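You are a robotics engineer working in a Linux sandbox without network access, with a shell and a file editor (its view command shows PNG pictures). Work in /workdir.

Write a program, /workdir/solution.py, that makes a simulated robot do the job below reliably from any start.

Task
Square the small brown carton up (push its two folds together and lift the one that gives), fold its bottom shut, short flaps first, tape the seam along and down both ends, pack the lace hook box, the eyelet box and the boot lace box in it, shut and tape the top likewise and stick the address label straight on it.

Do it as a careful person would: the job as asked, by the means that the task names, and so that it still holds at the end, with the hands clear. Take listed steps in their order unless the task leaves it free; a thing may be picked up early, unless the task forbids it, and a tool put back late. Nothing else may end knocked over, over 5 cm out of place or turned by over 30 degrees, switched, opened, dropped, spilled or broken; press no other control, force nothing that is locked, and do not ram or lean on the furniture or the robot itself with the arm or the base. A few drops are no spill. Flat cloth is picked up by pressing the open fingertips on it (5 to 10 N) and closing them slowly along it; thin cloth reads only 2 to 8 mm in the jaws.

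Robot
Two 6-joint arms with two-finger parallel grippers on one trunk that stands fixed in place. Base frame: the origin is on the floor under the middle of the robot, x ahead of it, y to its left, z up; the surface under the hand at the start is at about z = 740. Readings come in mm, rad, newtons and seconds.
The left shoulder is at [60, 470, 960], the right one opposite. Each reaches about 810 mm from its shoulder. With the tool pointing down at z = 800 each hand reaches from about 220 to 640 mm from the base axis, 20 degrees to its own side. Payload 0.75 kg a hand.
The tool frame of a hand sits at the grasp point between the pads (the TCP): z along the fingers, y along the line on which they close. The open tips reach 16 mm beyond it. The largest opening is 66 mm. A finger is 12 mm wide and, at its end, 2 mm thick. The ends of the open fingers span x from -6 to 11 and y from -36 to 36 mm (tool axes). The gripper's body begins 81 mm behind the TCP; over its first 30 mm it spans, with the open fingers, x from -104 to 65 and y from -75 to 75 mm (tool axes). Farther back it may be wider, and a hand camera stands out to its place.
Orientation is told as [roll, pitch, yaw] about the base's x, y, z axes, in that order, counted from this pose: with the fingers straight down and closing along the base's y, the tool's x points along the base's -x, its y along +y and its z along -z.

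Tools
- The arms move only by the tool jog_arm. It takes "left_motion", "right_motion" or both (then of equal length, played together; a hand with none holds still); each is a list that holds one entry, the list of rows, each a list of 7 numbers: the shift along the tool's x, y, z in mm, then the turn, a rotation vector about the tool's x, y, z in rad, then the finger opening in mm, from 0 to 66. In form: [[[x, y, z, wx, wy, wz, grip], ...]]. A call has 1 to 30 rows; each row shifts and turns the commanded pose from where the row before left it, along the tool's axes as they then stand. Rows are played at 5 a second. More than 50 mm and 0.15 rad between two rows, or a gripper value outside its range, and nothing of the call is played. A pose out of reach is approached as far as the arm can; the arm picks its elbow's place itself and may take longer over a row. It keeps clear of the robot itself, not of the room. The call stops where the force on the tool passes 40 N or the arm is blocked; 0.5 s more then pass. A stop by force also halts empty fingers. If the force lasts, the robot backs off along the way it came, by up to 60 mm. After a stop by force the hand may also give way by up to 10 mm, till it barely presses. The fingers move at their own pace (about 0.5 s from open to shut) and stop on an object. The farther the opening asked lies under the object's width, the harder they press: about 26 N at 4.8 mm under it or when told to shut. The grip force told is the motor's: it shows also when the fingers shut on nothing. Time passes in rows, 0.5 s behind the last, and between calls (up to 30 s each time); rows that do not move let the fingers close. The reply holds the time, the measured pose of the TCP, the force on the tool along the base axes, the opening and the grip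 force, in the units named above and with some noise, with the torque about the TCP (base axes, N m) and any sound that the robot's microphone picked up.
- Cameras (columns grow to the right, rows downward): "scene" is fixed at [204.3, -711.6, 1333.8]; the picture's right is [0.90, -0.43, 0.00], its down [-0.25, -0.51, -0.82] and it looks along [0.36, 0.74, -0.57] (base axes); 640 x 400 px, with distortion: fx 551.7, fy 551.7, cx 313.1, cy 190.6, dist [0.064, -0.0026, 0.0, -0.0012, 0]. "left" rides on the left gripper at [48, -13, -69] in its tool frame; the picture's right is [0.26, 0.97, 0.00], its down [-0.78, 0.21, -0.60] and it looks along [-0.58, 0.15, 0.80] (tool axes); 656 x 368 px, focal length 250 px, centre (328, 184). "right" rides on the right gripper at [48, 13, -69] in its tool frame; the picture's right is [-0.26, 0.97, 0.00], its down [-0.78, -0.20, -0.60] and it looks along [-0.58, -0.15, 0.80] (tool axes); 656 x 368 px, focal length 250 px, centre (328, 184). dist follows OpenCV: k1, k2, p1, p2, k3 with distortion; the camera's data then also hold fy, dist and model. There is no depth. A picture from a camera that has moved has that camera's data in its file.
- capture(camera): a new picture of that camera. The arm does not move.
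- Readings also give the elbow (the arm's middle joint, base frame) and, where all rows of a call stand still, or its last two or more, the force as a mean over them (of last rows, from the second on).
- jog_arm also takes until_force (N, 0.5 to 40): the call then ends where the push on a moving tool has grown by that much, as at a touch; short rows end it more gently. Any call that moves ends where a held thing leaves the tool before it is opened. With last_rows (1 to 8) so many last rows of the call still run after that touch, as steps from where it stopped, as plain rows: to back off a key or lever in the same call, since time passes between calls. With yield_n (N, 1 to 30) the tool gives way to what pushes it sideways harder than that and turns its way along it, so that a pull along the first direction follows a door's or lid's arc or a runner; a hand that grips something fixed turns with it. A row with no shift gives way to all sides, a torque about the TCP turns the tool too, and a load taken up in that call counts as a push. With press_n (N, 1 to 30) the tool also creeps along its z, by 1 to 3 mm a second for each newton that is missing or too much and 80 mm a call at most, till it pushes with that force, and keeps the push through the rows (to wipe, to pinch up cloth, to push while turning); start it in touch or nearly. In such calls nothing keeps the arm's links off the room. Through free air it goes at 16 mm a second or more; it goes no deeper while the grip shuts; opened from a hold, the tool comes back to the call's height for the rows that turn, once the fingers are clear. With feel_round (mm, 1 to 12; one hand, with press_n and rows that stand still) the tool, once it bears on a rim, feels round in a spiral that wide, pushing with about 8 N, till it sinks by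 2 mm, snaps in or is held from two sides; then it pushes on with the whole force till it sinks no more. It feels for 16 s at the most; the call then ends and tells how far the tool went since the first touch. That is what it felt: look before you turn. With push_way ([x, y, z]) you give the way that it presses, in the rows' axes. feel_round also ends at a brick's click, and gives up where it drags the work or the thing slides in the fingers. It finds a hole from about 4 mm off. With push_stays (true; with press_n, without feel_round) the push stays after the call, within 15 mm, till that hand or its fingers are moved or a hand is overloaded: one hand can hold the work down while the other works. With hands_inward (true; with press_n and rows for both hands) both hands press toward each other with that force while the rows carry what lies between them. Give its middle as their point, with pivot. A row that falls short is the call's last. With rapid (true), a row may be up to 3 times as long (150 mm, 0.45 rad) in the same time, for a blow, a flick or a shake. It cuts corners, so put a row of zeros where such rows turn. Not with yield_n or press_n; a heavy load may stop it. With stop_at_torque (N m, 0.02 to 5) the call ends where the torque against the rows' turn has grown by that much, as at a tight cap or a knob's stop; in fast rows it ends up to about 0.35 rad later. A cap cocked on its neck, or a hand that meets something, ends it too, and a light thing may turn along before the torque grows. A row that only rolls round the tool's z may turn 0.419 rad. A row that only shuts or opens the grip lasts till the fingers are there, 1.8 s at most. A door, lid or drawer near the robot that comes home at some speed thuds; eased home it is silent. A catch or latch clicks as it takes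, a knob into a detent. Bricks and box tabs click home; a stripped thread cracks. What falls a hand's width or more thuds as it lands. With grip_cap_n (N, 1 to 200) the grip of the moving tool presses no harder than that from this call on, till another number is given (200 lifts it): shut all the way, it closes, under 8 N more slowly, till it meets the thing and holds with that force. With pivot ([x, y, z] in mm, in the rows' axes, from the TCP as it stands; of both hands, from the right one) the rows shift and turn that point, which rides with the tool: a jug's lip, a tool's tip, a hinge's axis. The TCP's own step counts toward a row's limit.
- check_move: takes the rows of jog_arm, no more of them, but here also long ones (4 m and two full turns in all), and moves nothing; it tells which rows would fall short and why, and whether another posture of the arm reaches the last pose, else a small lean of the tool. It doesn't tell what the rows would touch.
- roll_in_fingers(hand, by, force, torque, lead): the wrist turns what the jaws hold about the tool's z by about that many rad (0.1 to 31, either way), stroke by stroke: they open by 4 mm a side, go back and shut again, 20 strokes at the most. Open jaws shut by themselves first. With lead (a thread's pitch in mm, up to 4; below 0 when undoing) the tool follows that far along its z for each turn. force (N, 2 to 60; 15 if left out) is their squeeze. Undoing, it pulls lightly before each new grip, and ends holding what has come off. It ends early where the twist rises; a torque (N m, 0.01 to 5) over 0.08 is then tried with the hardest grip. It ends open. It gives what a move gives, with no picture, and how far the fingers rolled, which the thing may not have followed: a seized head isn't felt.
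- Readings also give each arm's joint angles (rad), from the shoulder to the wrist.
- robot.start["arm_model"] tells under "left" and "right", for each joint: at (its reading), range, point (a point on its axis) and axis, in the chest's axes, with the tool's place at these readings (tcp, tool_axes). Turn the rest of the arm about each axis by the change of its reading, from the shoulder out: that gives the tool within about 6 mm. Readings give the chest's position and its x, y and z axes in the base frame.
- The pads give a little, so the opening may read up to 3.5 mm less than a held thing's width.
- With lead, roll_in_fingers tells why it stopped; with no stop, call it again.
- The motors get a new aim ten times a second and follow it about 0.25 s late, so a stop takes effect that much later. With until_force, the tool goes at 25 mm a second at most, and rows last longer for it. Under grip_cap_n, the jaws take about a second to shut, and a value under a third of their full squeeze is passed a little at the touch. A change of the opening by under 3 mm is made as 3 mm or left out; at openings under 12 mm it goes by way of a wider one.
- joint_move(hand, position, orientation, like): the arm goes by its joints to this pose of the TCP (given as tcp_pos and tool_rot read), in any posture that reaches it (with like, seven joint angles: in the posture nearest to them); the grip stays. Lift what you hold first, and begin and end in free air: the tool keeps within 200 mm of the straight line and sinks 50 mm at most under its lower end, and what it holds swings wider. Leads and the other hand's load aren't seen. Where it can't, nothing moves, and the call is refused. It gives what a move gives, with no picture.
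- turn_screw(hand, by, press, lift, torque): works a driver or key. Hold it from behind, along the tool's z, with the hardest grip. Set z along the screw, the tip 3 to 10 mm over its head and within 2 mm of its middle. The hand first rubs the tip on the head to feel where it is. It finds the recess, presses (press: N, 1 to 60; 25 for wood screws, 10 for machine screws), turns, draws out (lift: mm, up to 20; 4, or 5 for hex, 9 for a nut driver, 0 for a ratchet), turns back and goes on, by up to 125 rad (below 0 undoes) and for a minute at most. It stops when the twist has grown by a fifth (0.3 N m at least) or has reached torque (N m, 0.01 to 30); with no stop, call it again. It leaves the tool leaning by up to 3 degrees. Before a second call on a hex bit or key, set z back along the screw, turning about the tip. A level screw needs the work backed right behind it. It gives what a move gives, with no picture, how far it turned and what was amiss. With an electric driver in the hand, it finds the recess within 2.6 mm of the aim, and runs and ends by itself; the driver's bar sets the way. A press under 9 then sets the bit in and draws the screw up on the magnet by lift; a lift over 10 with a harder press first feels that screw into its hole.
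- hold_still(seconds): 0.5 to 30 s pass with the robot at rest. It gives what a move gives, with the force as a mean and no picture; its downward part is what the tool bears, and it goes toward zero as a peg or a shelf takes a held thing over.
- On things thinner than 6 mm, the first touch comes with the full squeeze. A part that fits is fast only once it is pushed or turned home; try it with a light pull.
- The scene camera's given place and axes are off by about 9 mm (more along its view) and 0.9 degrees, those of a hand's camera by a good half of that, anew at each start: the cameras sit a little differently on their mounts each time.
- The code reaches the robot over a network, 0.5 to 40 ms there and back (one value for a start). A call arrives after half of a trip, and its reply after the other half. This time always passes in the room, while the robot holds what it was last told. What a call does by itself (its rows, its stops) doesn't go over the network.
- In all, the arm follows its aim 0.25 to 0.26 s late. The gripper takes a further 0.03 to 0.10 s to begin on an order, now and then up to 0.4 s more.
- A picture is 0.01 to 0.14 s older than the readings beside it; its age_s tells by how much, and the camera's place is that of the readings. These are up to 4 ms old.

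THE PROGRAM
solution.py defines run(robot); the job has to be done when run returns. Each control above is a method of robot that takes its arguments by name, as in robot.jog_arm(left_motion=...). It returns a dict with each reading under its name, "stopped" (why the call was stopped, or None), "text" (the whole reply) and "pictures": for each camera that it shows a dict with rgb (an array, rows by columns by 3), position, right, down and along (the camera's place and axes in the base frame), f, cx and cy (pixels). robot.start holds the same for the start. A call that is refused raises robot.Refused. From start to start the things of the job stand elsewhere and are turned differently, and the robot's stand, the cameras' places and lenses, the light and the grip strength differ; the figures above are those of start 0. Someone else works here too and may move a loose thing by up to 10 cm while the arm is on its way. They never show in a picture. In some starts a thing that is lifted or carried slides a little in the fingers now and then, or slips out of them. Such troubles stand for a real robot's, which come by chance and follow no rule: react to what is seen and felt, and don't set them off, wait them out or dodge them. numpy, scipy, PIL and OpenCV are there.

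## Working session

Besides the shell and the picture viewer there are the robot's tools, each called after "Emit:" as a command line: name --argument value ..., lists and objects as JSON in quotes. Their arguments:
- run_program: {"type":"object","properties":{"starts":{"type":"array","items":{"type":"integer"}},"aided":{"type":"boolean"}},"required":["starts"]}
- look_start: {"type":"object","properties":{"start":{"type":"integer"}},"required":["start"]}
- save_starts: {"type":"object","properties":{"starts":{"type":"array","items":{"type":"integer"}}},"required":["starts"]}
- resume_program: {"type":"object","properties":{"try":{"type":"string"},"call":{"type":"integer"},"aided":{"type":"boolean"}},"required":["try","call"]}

Start 0 reads:
time: 0.0
left_tcp_pos: [411.2, 229.8, 995.2]
left_tool_rot: [0.007, 0.009, 0.0]
left_force: [0.2, -0.2, 0.3]
left_wrist_torque: [0.02, -0.03, -0.01]
left_width: 66.0
left_grasp_force: 0.0
left_joint angles: [0.6, 0.244, 0.0, 1.466, 0.0, 1.442, 0.599]
left_elbow: [168.0, 396.2, 1236.7]
right_tcp_pos: [350.4, -48.1, 998.3]
right_tool_rot: [-0.01, 0.01, 0.002]
right_force: [-0.6, -0.2, -0.3]
right_wrist_torque: [0.03, 0.0, 0.02]
right_width: 66.0
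right_grasp_force: 0.2
right_joint angles: [0.967, 0.588, 0.0, 0.911, 0.003, 1.656, 0.963]
right_elbow: [182.9, -292.0, 1177.0]
chest position: [0.0, 0.0, 959.9]
chest axes: [[1.0, 0.0, 0.0], [0.0, 1.0, 0.0], [0.0, 0.0, 1.0]]
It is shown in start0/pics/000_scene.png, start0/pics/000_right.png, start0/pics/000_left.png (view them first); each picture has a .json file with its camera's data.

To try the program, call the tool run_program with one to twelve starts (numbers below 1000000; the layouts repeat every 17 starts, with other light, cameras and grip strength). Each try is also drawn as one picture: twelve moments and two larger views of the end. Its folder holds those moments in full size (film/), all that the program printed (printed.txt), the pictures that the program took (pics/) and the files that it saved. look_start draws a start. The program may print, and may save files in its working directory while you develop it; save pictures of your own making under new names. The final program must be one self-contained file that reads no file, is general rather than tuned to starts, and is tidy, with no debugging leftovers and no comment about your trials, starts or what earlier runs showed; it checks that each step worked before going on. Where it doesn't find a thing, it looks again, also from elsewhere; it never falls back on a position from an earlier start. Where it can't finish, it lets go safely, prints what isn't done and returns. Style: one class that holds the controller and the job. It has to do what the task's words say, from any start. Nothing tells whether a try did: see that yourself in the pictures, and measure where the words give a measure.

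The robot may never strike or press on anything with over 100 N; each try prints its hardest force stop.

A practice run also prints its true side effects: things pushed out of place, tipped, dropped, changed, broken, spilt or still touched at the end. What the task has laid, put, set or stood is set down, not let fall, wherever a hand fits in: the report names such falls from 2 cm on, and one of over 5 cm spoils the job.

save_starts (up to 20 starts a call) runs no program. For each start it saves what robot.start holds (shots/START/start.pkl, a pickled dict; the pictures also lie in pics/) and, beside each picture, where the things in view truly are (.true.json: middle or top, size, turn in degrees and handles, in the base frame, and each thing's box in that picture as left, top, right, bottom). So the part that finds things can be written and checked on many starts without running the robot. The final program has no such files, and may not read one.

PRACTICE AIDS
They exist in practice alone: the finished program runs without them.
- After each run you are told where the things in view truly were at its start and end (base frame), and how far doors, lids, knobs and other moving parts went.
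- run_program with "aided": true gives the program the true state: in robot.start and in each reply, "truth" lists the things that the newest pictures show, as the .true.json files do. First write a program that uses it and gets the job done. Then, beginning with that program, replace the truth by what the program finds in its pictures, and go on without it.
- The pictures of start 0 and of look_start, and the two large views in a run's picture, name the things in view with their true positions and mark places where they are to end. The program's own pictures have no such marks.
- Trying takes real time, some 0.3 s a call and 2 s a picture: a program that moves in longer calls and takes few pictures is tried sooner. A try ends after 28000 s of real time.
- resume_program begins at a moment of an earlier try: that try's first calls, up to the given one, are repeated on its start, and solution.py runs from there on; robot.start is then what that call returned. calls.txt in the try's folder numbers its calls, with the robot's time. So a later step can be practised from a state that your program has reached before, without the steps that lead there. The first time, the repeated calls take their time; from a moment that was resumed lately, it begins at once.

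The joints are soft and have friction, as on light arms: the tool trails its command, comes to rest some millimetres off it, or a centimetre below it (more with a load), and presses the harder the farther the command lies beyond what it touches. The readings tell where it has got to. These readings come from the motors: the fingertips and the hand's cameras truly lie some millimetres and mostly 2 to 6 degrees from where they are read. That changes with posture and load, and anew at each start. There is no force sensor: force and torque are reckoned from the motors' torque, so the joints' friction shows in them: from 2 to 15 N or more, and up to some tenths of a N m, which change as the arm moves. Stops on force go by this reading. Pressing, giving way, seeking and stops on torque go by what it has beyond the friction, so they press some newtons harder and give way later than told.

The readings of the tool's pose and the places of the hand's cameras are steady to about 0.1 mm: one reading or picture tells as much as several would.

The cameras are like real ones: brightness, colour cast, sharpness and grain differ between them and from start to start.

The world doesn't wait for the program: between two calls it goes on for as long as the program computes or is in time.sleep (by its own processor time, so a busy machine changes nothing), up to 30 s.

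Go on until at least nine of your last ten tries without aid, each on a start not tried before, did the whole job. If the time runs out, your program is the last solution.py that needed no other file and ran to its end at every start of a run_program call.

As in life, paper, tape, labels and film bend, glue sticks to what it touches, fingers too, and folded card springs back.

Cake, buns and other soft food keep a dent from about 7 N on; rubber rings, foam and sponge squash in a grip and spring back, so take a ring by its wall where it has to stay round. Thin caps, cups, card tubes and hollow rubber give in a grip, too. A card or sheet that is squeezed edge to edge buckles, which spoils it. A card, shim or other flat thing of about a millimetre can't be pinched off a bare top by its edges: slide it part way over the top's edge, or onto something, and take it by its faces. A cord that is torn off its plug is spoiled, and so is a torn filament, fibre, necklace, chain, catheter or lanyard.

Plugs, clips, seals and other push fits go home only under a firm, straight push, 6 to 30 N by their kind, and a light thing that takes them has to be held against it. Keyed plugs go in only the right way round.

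```bash
cd /workdir; ls -laR . | head -50; nproc; free -g; python3 --version; cat start0/pics/*.json
```

```text
.:
total 16
drwxr-xr-x  4 agent agent 4096 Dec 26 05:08 .
drwxr-xr-x 22 root  root  4096 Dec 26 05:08 ..
drwxr-xr-x  2 agent agent 4096 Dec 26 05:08 pics
drwxr-xr-x  3 agent agent 4096 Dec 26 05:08 start0

./pics:
total 8
drwxr-xr-x 2 agent agent 4096 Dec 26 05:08 .
drwxr-xr-x 4 agent agent 4096 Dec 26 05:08 ..

./start0:
total 12
drwxr-xr-x 3 agent agent 4096 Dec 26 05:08 .
drwxr-xr-x 4 agent agent 4096 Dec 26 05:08 ..
drwxr-xr-x 2 agent agent 4096 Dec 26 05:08 pics

./start0/pics:
total 1132
drwxr-xr-x 2 agent agent   4096 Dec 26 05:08 .
drwxr-xr-x 3 agent agent   4096 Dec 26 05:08 ..
-rw-r--r-- 1 agent agent    196 Jan  1  1970 000_left.json
-rw-r--r-- 1 agent agent 387249 Jan  1  1970 000_left.png
-rw-r--r-- 1 agent agent    198 Jan  1  1970 000_right.json
-rw-r--r-- 1 agent agent 301206 Jan  1  1970 000_right.png
-rw-r--r-- 1 agent agent    270 Jan  1  1970 000_scene.json
-rw-r--r-- 1 agent agent 444007 Jan  1  1970 000_scene.png
2
               total        used        free      shared  buff/cache   available
Mem:               3           0           3           0           0           3
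Swap:              0           0           0
Python 3.13.15
{"position": [362.9, 217.2, 1064.0], "right": [-0.2553, 0.9669, 0.0071], "down": [0.7806, 0.2018, 0.5916], "along": [0.5706, 0.1565, -0.8062], "f": 250.3, "cx": 328.0, "cy": 184.0, "age_s": 0.044}{"position": [302.5, -34.8, 1067.6], "right": [0.2537, 0.9672, -0.0135], "down": [0.7816, -0.1968, 0.5919], "along": [0.5699, -0.1607, -0.8059], "f": 250.3, "cx": 328.0, "cy": 184.0, "age_s": 0.023}{"position": [204.3, -711.6, 1333.8], "right": [0.9013, -0.4332, 0.0], "down": [-0.2455, -0.5107, -0.824], "along": [0.357, 0.7426, -0.5666], "f": 551.7, "cx": 313.1, "cy": 190.6, "fy": 551.7, "dist": [0.064, -0.0026, 0.0, -0.0012, 0], "model": "radial", "age_s": 0.062}
```

View /workdir/start0/pics/000_scene.png

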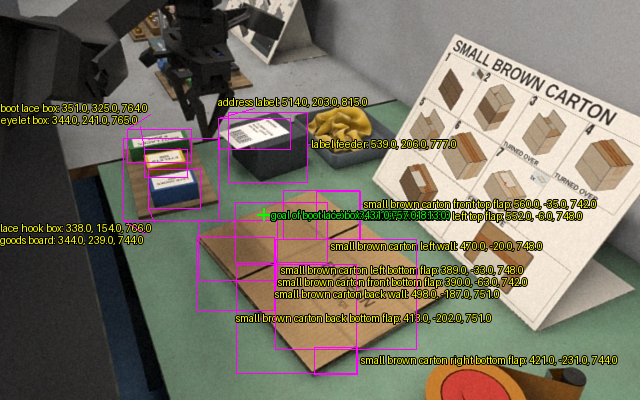

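View /workdir/start0/pics/000_right.png

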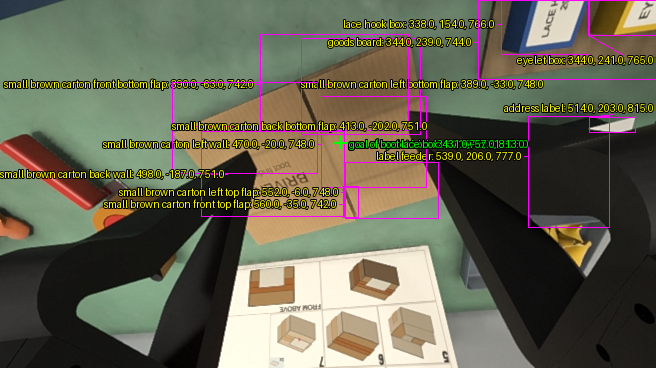

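View /workdir/start0/pics/000_left.png

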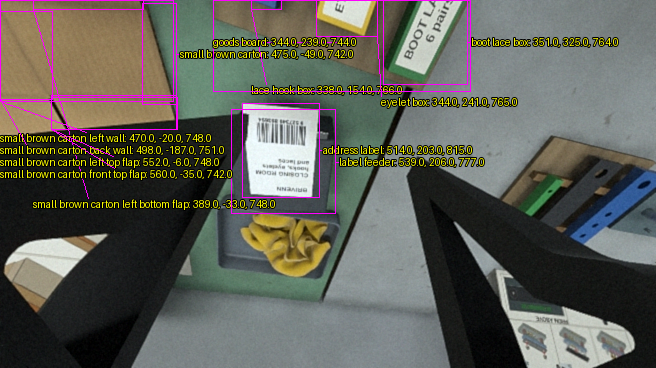

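Emit:
save_starts --starts '[0,1,2,3,4,5,6,7,8,9,10,11,12,13,14,15,16]'

```text
shots/0: start.pkl, pics/000_scene.true.json, pics/000_right.true.json, pics/000_left.true.json
shots/1: start.pkl, pics/000_scene.true.json, pics/000_right.true.json, pics/000_left.true.json
shots/2: start.pkl, pics/000_scene.true.json, pics/000_right.true.json, pics/000_left.true.json
shots/3: start.pkl, pics/000_scene.true.json, pics/000_right.true.json, pics/000_left.true.json
shots/4: start.pkl, pics/000_scene.true.json, pics/000_right.true.json, pics/000_left.true.json
shots/5: start.pkl, pics/000_scene.true.json, pics/000_right.true.json, pics/000_left.true.json
shots/6: start.pkl, pics/000_scene.true.json, pics/000_right.true.json, pics/000_left.true.json
shots/7: start.pkl, pics/000_scene.true.json, pics/000_right.true.json, pics/000_left.true.json
shots/8: start.pkl, pics/000_scene.true.json, pics/000_right.true.json, pics/000_left.true.json
shots/9: start.pkl, pics/000_scene.true.json, pics/000_right.true.json, pics/000_left.true.json
shots/10: start.pkl, pics/000_scene.true.json, pics/000_right.true.json, pics/000_left.true.json
shots/11: start.pkl, pics/000_scene.true.json, pics/000_right.true.json, pics/000_left.true.json
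shots/12: start.pkl, pics/000_scene.true.json, pics/000_right.true.json, pics/000_left.true.json
shots/13: start.pkl, pics/000_scene.true.json, pics/000_right.true.json, pics/000_left.true.json
shots/14: start.pkl, pics/000_scene.true.json, pics/000_right.true.json, pics/000_left.true.json
shots/15: start.pkl, pics/000_scene.true.json, pics/000_right.true.json, pics/000_left.true.json
shots/16: start.pkl, pics/000_scene.true.json, pics/000_right.true.json, pics/000_left.true.json
```

```bash
cd /workdir; ls -R shots/0; for c in scene right left; do echo == $c; python3 -c "
import json,sys
d=json.load(open('shots/0/pics/000_$c.true.json'))
for t in (d if isinstance(d,list) else d.items()): print(t)
"; done; python3 -c "
import pickle
d=pickle.load(open('shots/0/start.pkl','rb'))
for k,v in d.items():
    if k=='pictures':
        for c,p in v.items(): print(c,{a:(b if a!='rgb' else b.shape) for a,b in p.items()})
    else: print(k,v)
"; pip list 2>/dev/null
```

```text
shots/0:
pics
start.pkl

shots/0/pics:
000_left.json
000_left.png
000_left.true.json
000_right.json
000_right.png
000_right.true.json
000_scene.json
000_scene.png
000_scene.true.json
== scene
('time_s', 0.0)
('things', [{'name': 'small brown carton', 'centre': [475.0, -49.0, 742.0], 'size': [200.0, 101.0, 4.0], 'yaw': -81.0, 'tilt': 0, 'foot_top_z': [740.0, 743.0]}, {'name': 'lace hook box', 'centre': [338.0, 154.0, 766.0], 'size': [50.0, 80.0, 35.0], 'yaw': 86.0, 'tilt': 0, 'foot_top_z': [749.0, 784.0], 'box': [148, 169, 200, 208]}, {'name': 'small brown carton inside', 'top': [431.0, -57.0, 813.0], 'size': [188.0, 128.0], 'yaw': -81.0}, {'name': 'eyelet box', 'centre': [344.0, 241.0, 765.0], 'size': [50.0, 70.0, 32.0], 'yaw': 86.0, 'tilt': 0, 'foot_top_z': [749.0, 781.0], 'box': [144, 149, 187, 177]}, {'name':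 'boot lace box', 'centre': [351.0, 325.0, 764.0], 'size': [44.0, 115.0, 30.0], 'yaw': 86.0, 'tilt': 0, 'foot_top_z': [749.0, 779.0], 'box': [127, 129, 191, 162]}, {'name': 'address label', 'centre': [514.0, 203.0, 815.0], 'size': [76.0, 114.0, 0.0], 'yaw': -82.0, 'tilt': 0, 'foot_top_z': [814.0, 816.0], 'box': [218, 118, 290, 149]}, {'name': 'small brown carton left bottom flap', 'centre': [389.0, -33.0, 748.0], 'handles': [[366.0, -60.0, 749.0]], 'moves': 'turns', 'axis': [0.16, -0.99, 0.03], 'pivot': [424.0, -27.0, 748.0], 'now': 0.0, 'shut_open': [90.0, 0.0], 'box': [198, 220, 277, 280]}, {'name': 'label feeder', 'centre': [539.0, 206.0, 777.0], 'size': [120.0, 118.0, 75.0], 'yaw': -82.0, 'tilt': 0, 'foot_top_z': [740.0, 815.0], 'box': [228, 112, 307, 182]}, {'name': 'small brown carton front bottom flap', 'centre': [390.0, -63.0, 742.0], 'handles': [[358.0, -36.0, 742.0]], 'moves': 'turns', 'axis': [-0.16, 0.99, 0.0], 'pivot': [425.0, -58.0, 742.0], 'now': 0.0, 'shut_open': [90.0, 0.0], 'box': [196, 237, 274, 310]}, {'name': 'goods board', 'centre': [344.0, 239.0, 744.0], 'size': [250.0, 140.0, 9.0], 'yaw': 86.0, 'tilt': 0, 'foot_top_z': [740.0, 749.0], 'box': [123, 138, 219, 220]}, {'name': 'small brown carton left wall', 'centre': [470.0, -20.0, 748.0], 'moves': 'turns', 'axis': [-0.99, -0.16, 0.0], 'pivot': [482.0, -89.0, 749.0], 'now': 2.0, 'shut_open': [90.0, 0.0], 'box': [235, 202, 327, 262]}, {'name': 'small brown carton back bottom flap', 'centre': [413.0, -202.0, 751.0], 'handles': [[391.0, -238.0, 751.0]], 'moves': 'turns', 'axis': [0.16, -0.99, 0.0], 'pivot': [448.0, -196.0, 751.0], 'now': 0.0, 'shut_open': [90.0, 0.0], 'box': [236, 264, 356, 373]}, {'name': 'small brown carton right bottom flap', 'centre': [421.0, -231.0, 744.0], 'handles': [[391.0, -213.0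, 743.0]], 'moves': 'turns', 'axis': [-0.16, 0.99, -0.03], 'pivot': [457.0, -225.0, 744.0], 'now': -0.0, 'shut_open': [90.0, 0.0], 'box': [314, 347, 357, 374]}, {'name': 'small brown carton back wall', 'centre': [498.0, -187.0, 751.0], 'moves': 'turns', 'axis': [-0.99, -0.16, 0.0], 'pivot': [514.0, -286.0, 749.0], 'now': 178.0, 'shut_open': [90.0, 0.0], 'box': [275, 239, 416, 349]}, {'name': 'small brown carton left top flap', 'centre': [552.0, -6.0, 748.0], 'handles': [[579.0, -2.0, 748.0]], 'moves': 'turns', 'axis': [-0.16, 0.99, -0.03], 'pivot': [516.0, -12.0, 748.0], 'now': 0.0, 'shut_open': [90.0, 0.0], 'box': [283, 190, 359, 239]}, {'name': 'small brown carton front top flap', 'centre': [560.0, -35.0, 742.0], 'handles': [[587.0, -31.0, 742.0]], 'moves': 'turns', 'axis': [0.16, -0.99, 0.0], 'pivot': [525.0, -41.0, 742.0], 'now': 0.0, 'shut_open': [90.0, 0.0], 'box': [316, 191, 360, 239]}])
== right
('time_s', 0.0)
('things', [{'name': 'small brown carton', 'centre': [475.0, -49.0, 742.0], 'size': [200.0, 101.0, 4.0], 'yaw': -81.0, 'tilt': 0, 'foot_top_z': [740.0, 743.0]}, {'name': 'lace hook box', 'centre': [338.0, 154.0, 766.0], 'size': [50.0, 80.0, 35.0], 'yaw': 86.0, 'tilt': 0, 'foot_top_z': [749.0, 784.0], 'box': [501, 0, 589, 54]}, {'name': 'small brown carton inside', 'top': [431.0, -57.0, 813.0], 'size': [188.0, 128.0], 'yaw': -81.0}, {'name': 'eyelet box', 'centre': [344.0, 241.0, 765.0], 'size': [50.0, 70.0, 32.0], 'yaw': 86.0, 'tilt': 0, 'foot_top_z': [749.0, 781.0], 'box': [588, 0, 656, 35]}, {'name': 'boot lace box', 'centre': [351.0, 325.0, 764.0], 'size': [44.0, 115.0, 30.0], 'yaw': 86.0, 'tilt': 0, 'foot_top_z': [749.0, 779.0]}, {'name': 'address label', 'centre': [514.0, 203.0, 815.0], 'size': [76.0, 114.0, 0.0], 'yaw': -82.0, 'tilt': 0, 'foot_top_z':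 [814.0, 816.0], 'box': [589, 117, 635, 132]}, {'name': 'small brown carton left bottom flap', 'centre': [389.0, -33.0, 748.0], 'handles': [[366.0, -60.0, 749.0]], 'moves': 'turns', 'axis': [0.16, -0.99, 0.03], 'pivot': [424.0, -27.0, 748.0], 'now': 0.0, 'shut_open': [90.0, 0.0], 'box': [301, 38, 420, 134]}, {'name': 'label feeder', 'centre': [539.0, 206.0, 777.0], 'size': [120.0, 118.0, 75.0], 'yaw': -82.0, 'tilt': 0, 'foot_top_z': [740.0, 815.0], 'box': [528, 116, 609, 227]}, {'name': 'small brown carton front bottom flap', 'centre': [390.0, -63.0, 742.0], 'handles': [[358.0, -36.0, 742.0]], 'moves': 'turns', 'axis': [-0.16, 0.99, 0.0], 'pivot': [425.0, -58.0, 742.0], 'now': 0.0, 'shut_open': [90.0, 0.0], 'box': [260, 34, 408, 130]}, {'name': 'goods board', 'centre': [344.0, 239.0, 744.0], 'size': [250.0, 140.0, 9.0], 'yaw': 86.0, 'tilt': 0, 'foot_top_z': [740.0, 749.0], 'box': [478, 0, 656, 79]}, {'name': 'small brown carton left wall', 'centre': [470.0, -20.0, 748.0], 'moves': 'turns', 'axis': [-0.99, -0.16, 0.0], 'pivot': [482.0, -89.0, 749.0], 'now': 2.0, 'shut_open': [90.0, 0.0], 'box': [321, 96, 426, 187]}, {'name': 'small brown carton back bottom flap', 'centre': [413.0, -202.0, 751.0], 'handles': [[391.0, -238.0, 751.0]], 'moves': 'turns', 'axis': [0.16, -0.99, 0.0], 'pivot': [448.0, -196.0, 751.0], 'now': 0.0, 'shut_open': [90.0, 0.0], 'box': [172, 82, 317, 173]}, {'name': 'small brown carton right bottom flap', 'centre': [421.0, -231.0, 744.0], 'handles': [[391.0, -213.0, 743.0]], 'moves': 'turns', 'axis': [-0.16, 0.99, -0.03], 'pivot': [457.0, -225.0, 744.0], 'now': -0.0, 'shut_open': [90.0, 0.0]}, {'name': 'small brown carton back wall', 'centre': [498.0, -187.0, 751.0], 'moves': 'turns', 'axis': [-0.99, -0.16, 0.0], 'pivot': [514.0, -286.0, 749.0], 'now':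 178.0, 'shut_open': [90.0, 0.0], 'box': [201, 131, 344, 216]}, {'name': 'small brown carton left top flap', 'centre': [552.0, -6.0, 748.0], 'handles': [[579.0, -2.0, 748.0]], 'moves': 'turns', 'axis': [-0.16, 0.99, -0.03], 'pivot': [516.0, -12.0, 748.0], 'now': 0.0, 'shut_open': [90.0, 0.0], 'box': [345, 162, 438, 218]}, {'name': 'small brown carton front top flap', 'centre': [560.0, -35.0, 742.0], 'handles': [[587.0, -31.0, 742.0]], 'moves': 'turns', 'axis': [0.16, -0.99, 0.0], 'pivot': [525.0, -41.0, 742.0], 'now': 0.0, 'shut_open': [90.0, 0.0], 'box': [343, 186, 358, 217]}])
== left
('time_s', 0.0)
('things', [{'name': 'small brown carton', 'centre': [475.0, -49.0, 742.0], 'size': [200.0, 101.0, 4.0], 'yaw': -81.0, 'tilt': 0, 'foot_top_z': [740.0, 743.0], 'box': [142, 3, 176, 104]}, {'name': 'lace hook box', 'centre': [338.0, 154.0, 766.0], 'size': [50.0, 80.0, 35.0], 'yaw': 86.0, 'tilt': 0, 'foot_top_z': [749.0, 784.0], 'box': [251, 0, 281, 9]}, {'name': 'small brown carton inside', 'top': [431.0, -57.0, 813.0], 'size': [188.0, 128.0], 'yaw': -81.0}, {'name': 'eyelet box', 'centre': [344.0, 241.0, 765.0], 'size': [50.0, 70.0, 32.0], 'yaw': 86.0, 'tilt': 0, 'foot_top_z': [749.0, 781.0], 'box': [316, 0, 377, 36]}, {'name': 'boot lace box', 'centre': [351.0, 325.0, 764.0], 'size': [44.0, 115.0, 30.0], 'yaw': 86.0, 'tilt': 0, 'foot_top_z': [749.0, 779.0], 'box': [383, 0, 467, 84]}, {'name': 'address label', 'centre': [514.0, 203.0, 815.0], 'size': [76.0, 114.0, 0.0], 'yaw': -82.0, 'tilt': 0, 'foot_top_z': [814.0, 816.0], 'box': [242, 103, 319, 197]}, {'name': 'small brown carton left bottom flap', 'centre': [389.0, -33.0, 748.0], 'handles': [[366.0, -60.0, 749.0]], 'moves': 'turns', 'axis': [0.16, -0.99, 0.03], 'pivot': [424.0, -27.0, 748.0], 'now': 0.0, 'shut_open': [90.0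, 0.0], 'box': [33, 0, 143, 9]}, {'name': 'label feeder', 'centre': [539.0, 206.0, 777.0], 'size': [120.0, 118.0, 75.0], 'yaw': -82.0, 'tilt': 0, 'foot_top_z': [740.0, 815.0], 'box': [231, 109, 335, 213]}, {'name': 'small brown carton front bottom flap', 'centre': [390.0, -63.0, 742.0], 'handles': [[358.0, -36.0, 742.0]], 'moves': 'turns', 'axis': [-0.16, 0.99, 0.0], 'pivot': [425.0, -58.0, 742.0], 'now': 0.0, 'shut_open': [90.0, 0.0]}, {'name': 'goods board', 'centre': [344.0, 239.0, 744.0], 'size': [250.0, 140.0, 9.0], 'yaw': 86.0, 'tilt': 0, 'foot_top_z': [740.0, 749.0], 'box': [213, 0, 470, 91]}, {'name': 'small brown carton left wall', 'centre': [470.0, -20.0, 748.0], 'moves': 'turns', 'axis': [-0.99, -0.16, 0.0], 'pivot': [482.0, -89.0, 749.0], 'now': 2.0, 'shut_open': [90.0, 0.0], 'box': [0, 0, 173, 101]}, {'name': 'small brown carton back bottom flap', 'centre': [413.0, -202.0, 751.0], 'handles': [[391.0, -238.0, 751.0]], 'moves': 'turns', 'axis': [0.16, -0.99, 0.0], 'pivot': [448.0, -196.0, 751.0], 'now': 0.0, 'shut_open': [90.0, 0.0]}, {'name': 'small brown carton right bottom flap', 'centre': [421.0, -231.0, 744.0], 'handles': [[391.0, -213.0, 743.0]], 'moves': 'turns', 'axis': [-0.16, 0.99, -0.03], 'pivot': [457.0, -225.0, 744.0], 'now': -0.0, 'shut_open': [90.0, 0.0]}, {'name': 'small brown carton back wall', 'centre': [498.0, -187.0, 751.0], 'moves': 'turns', 'axis': [-0.99, -0.16, 0.0], 'pivot': [514.0, -286.0, 749.0], 'now': 178.0, 'shut_open': [90.0, 0.0], 'box': [0, 11, 52, 99]}, {'name': 'small brown carton left top flap', 'centre': [552.0, -6.0, 748.0], 'handles': [[579.0, -2.0, 748.0]], 'moves': 'turns', 'axis': [-0.16, 0.99, -0.03], 'pivot': [516.0, -12.0, 748.0], 'now': 0.0, 'shut_open': [90.0, 0.0], 'box': [51, 95, 176, 129]}, {'name': 'small brown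 carton front top flap', 'centre': [560.0, -35.0, 742.0], 'handles': [[587.0, -31.0, 742.0]], 'moves': 'turns', 'axis': [0.16, -0.99, 0.0], 'pivot': [525.0, -41.0, 742.0], 'now': 0.0, 'shut_open': [90.0, 0.0], 'box': [51, 97, 177, 129]}])
stopped None
text time: 0.0
left_tcp_pos: [411.2, 229.8, 995.2]
left_tool_rot: [0.007, 0.009, 0.0]
left_force: [0.2, -0.2, 0.3]
left_wrist_torque: [0.02, -0.03, -0.01]
left_width: 66.0
left_grasp_force: 0.0
left_joint angles: [0.6, 0.244, 0.0, 1.466, 0.0, 1.442, 0.599]
left_elbow: [168.0, 396.2, 1236.7]
right_tcp_pos: [350.4, -48.1, 998.3]
right_tool_rot: [-0.01, 0.01, 0.002]
right_force: [-0.6, -0.2, -0.3]
right_wrist_torque: [0.03, 0.0, 0.02]
right_width: 66.0
right_grasp_force: 0.2
right_joint angles: [0.967, 0.588, 0.0, 0.911, 0.003, 1.656, 0.963]
right_elbow: [182.9, -292.0, 1177.0]
chest position: [0.0, 0.0, 959.9]
chest axes: [[1.0, 0.0, 0.0], [0.0, 1.0, 0.0], [0.0, 0.0, 1.0]]
time 0.0
left_tcp_pos [411.2, 229.8, 995.2]
left_tool_rot [0.007, 0.009, 0.0]
left_force [0.2, -0.2, 0.3]
left_wrist_torque [0.02, -0.03, -0.01]
left_width 66.0
left_grasp_force 0.0
left_joint angles [0.6, 0.244, 0.0, 1.466, 0.0, 1.442, 0.599]
left_elbow [168.0, 396.2, 1236.7]
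right_tcp_pos [350.4, -48.1, 998.3]
right_tool_rot [-0.01, 0.01, 0.002]
right_force [-0.6, -0.2, -0.3]
right_wrist_torque [0.03, 0.0, 0.02]
right_width 66.0
right_grasp_force 0.2
right_joint angles [0.967, 0.588, 0.0, 0.911, 0.003, 1.656, 0.963]
right_elbow [182.9, -292.0, 1177.0]
chest position [0.0, 0.0, 959.9]
chest axes [[1.0, 0.0, 0.0], [0.0, 1.0, 0.0], [0.0, 0.0, 1.0]]
scene {'position': array([ 204.3, -711.6, 1333.8]), 'right': array([ 0.9013, -0.4332,  0.    ]), 'down': array([-0.2455, -0.5107, -0.824 ]), 'along': array([ 0.357 ,  0.7426, -0.5666]), 'f': 551.7, 'cx': 313.1, 'cy': 190.6, 'fy': 551.7, 'dist': array([ 0.064 , -0.0026,  0.    , -0.0012,  0.    ]), 'model': 'radial', 'age_s': 0.062, 'rgb': (400, 640, 3)}
right {'position': array([ 302.5,  -34.8, 1067.6]), 'right': array([ 0.2537,  0.9672, -0.0135]), 'down': array([ 0.7816, -0.1968,  0.5919]), 'along': array([ 0.5699, -0.1607, -0.8059]), 'f': 250.3, 'cx': 328.0, 'cy': 184.0, 'age_s': 0.023, 'rgb': (368, 656, 3)}
left {'position': array([ 362.9,  217.2, 1064. ]), 'right': array([-0.2553,  0.9669,  0.0071]), 'down': array([0.7806, 0.2018, 0.5916]), 'along': array([ 0.5706,  0.1565, -0.8062]), 'f': 250.3, 'cx': 328.0, 'cy': 184.0, 'age_s': 0.044, 'rgb': (368, 656, 3)}
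arm_model {'left': {'at': [0.59987, 0.24504, 0.0, 1.46573, 0.00017, 1.44234, 0.5983], 'range': [[-3.05433, 3.05433], [-1.81514, 1.22173], [0.0, 0.0], [0.03491, 3.10669], [-3.05433, 3.05433], [-1.8326, 2.19911], [-3.05433, 3.05433]], 'point': [[60.0, 470.0, -48.0], [60.0, 470.0, 0.0], [60.0, 470.0, 0.0], [167.8, 396.3, 276.6], [331.2, 284.5, 248.7], [413.0, 228.6, 234.7], [412.0, 229.3, 130.0]], 'axis': [[0.0, 0.0, -1.0], [0.5645, 0.8254, 0.0], [0.0, 0.0, 0.0], [0.5645, 0.8254, 0.0], [-0.8173, 0.559, 0.1395], [0.5645, 0.8254, -0.0002], [0.0096, -0.0063, 0.9999]], 'slides': [False, False, False, False, False, False, False], 'tcp': [411.1, 229.9, 35.0], 'tool_axes': [[-1.0, 0.0008, 0.0088], [0.0008, 1.0, 0.0063], [-0.0088, 0.0063, -0.9999]]}, 'right': {'at': [0.96709, 0.58783, 0.0, 0.91159, 0.00279, 1.65702, 0.96377], 'range': [[-3.05433, 3.05433], [-1.81514, 1.22173], [0.0, 0.0], [0.03491, 3.10669], [-3.05433, 3.05433], [-1.8326, 2.19911], [-3.05433, 3.05433]], 'point': [[60.0, -470.0, -48.1], [60.0, -470.0, 0.0], [60.0, -470.0, 0.0], [182.6, -292.3, 216.6], [295.8, -128.0, 230.9], [352.5, -45.9, 238.0], [351.4, -47.0, 133.3]], 'axis': [[0.0, 0.0, 1.0], [-0.8232, 0.5678, 0.0], [0.0, 0.0, 0.0], [-0.8232, 0.5678, 0.0], [0.5663, 0.8211, 0.0713], [-0.8233, 0.5676, 0.0028], [-0.0107, -0.0106, -0.9999]], 'slides': [False, False, False, False, False, False, False], 'tcp': [350.4, -48.1, 38.3], 'tool_axes': [[-0.9999, -0.0026, 0.0099], [-0.0027, 0.9999, -0.0106], [-0.0099, -0.0106, -0.9999]]}}
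```

```bash
cd /workdir; mkdir -p tmp; python3 -c "
from PIL import Image
ims=[Image.open(f'shots/{i}/pics/000_scene.png') for i in range(17)]
for k in range(2):
    W=Image.new('RGB',(640*3,400*3))
    for j,im in enumerate(ims[9*k:9*k+9]): W.paste(im,((j%3)*640,(j//3)*400))
    W.save(f'tmp/sheet{k}.png')
ims[0].resize((1920,1200),Image.LANCZOS).save('tmp/s0big.png')
"; python3 -c "import numpy,scipy,cv2,PIL; print(numpy.__version__,scipy.__version__,cv2.__version__,PIL.__version__)"; python3 -c "import matplotlib" ; python3 -c "import mujoco"; which gcc
```

```text
2.3.5 1.16.1 4.12.0 12.3.0Traceback (most recent call last):
  File "<string>", line 1, in <module>
    import matplotlib
ModuleNotFoundError: No module named 'matplotlib'
which: no gcc in (/usr/local/sbin:/usr/local/bin:/usr/sbin:/usr/bin:/sbin:/bin)
```

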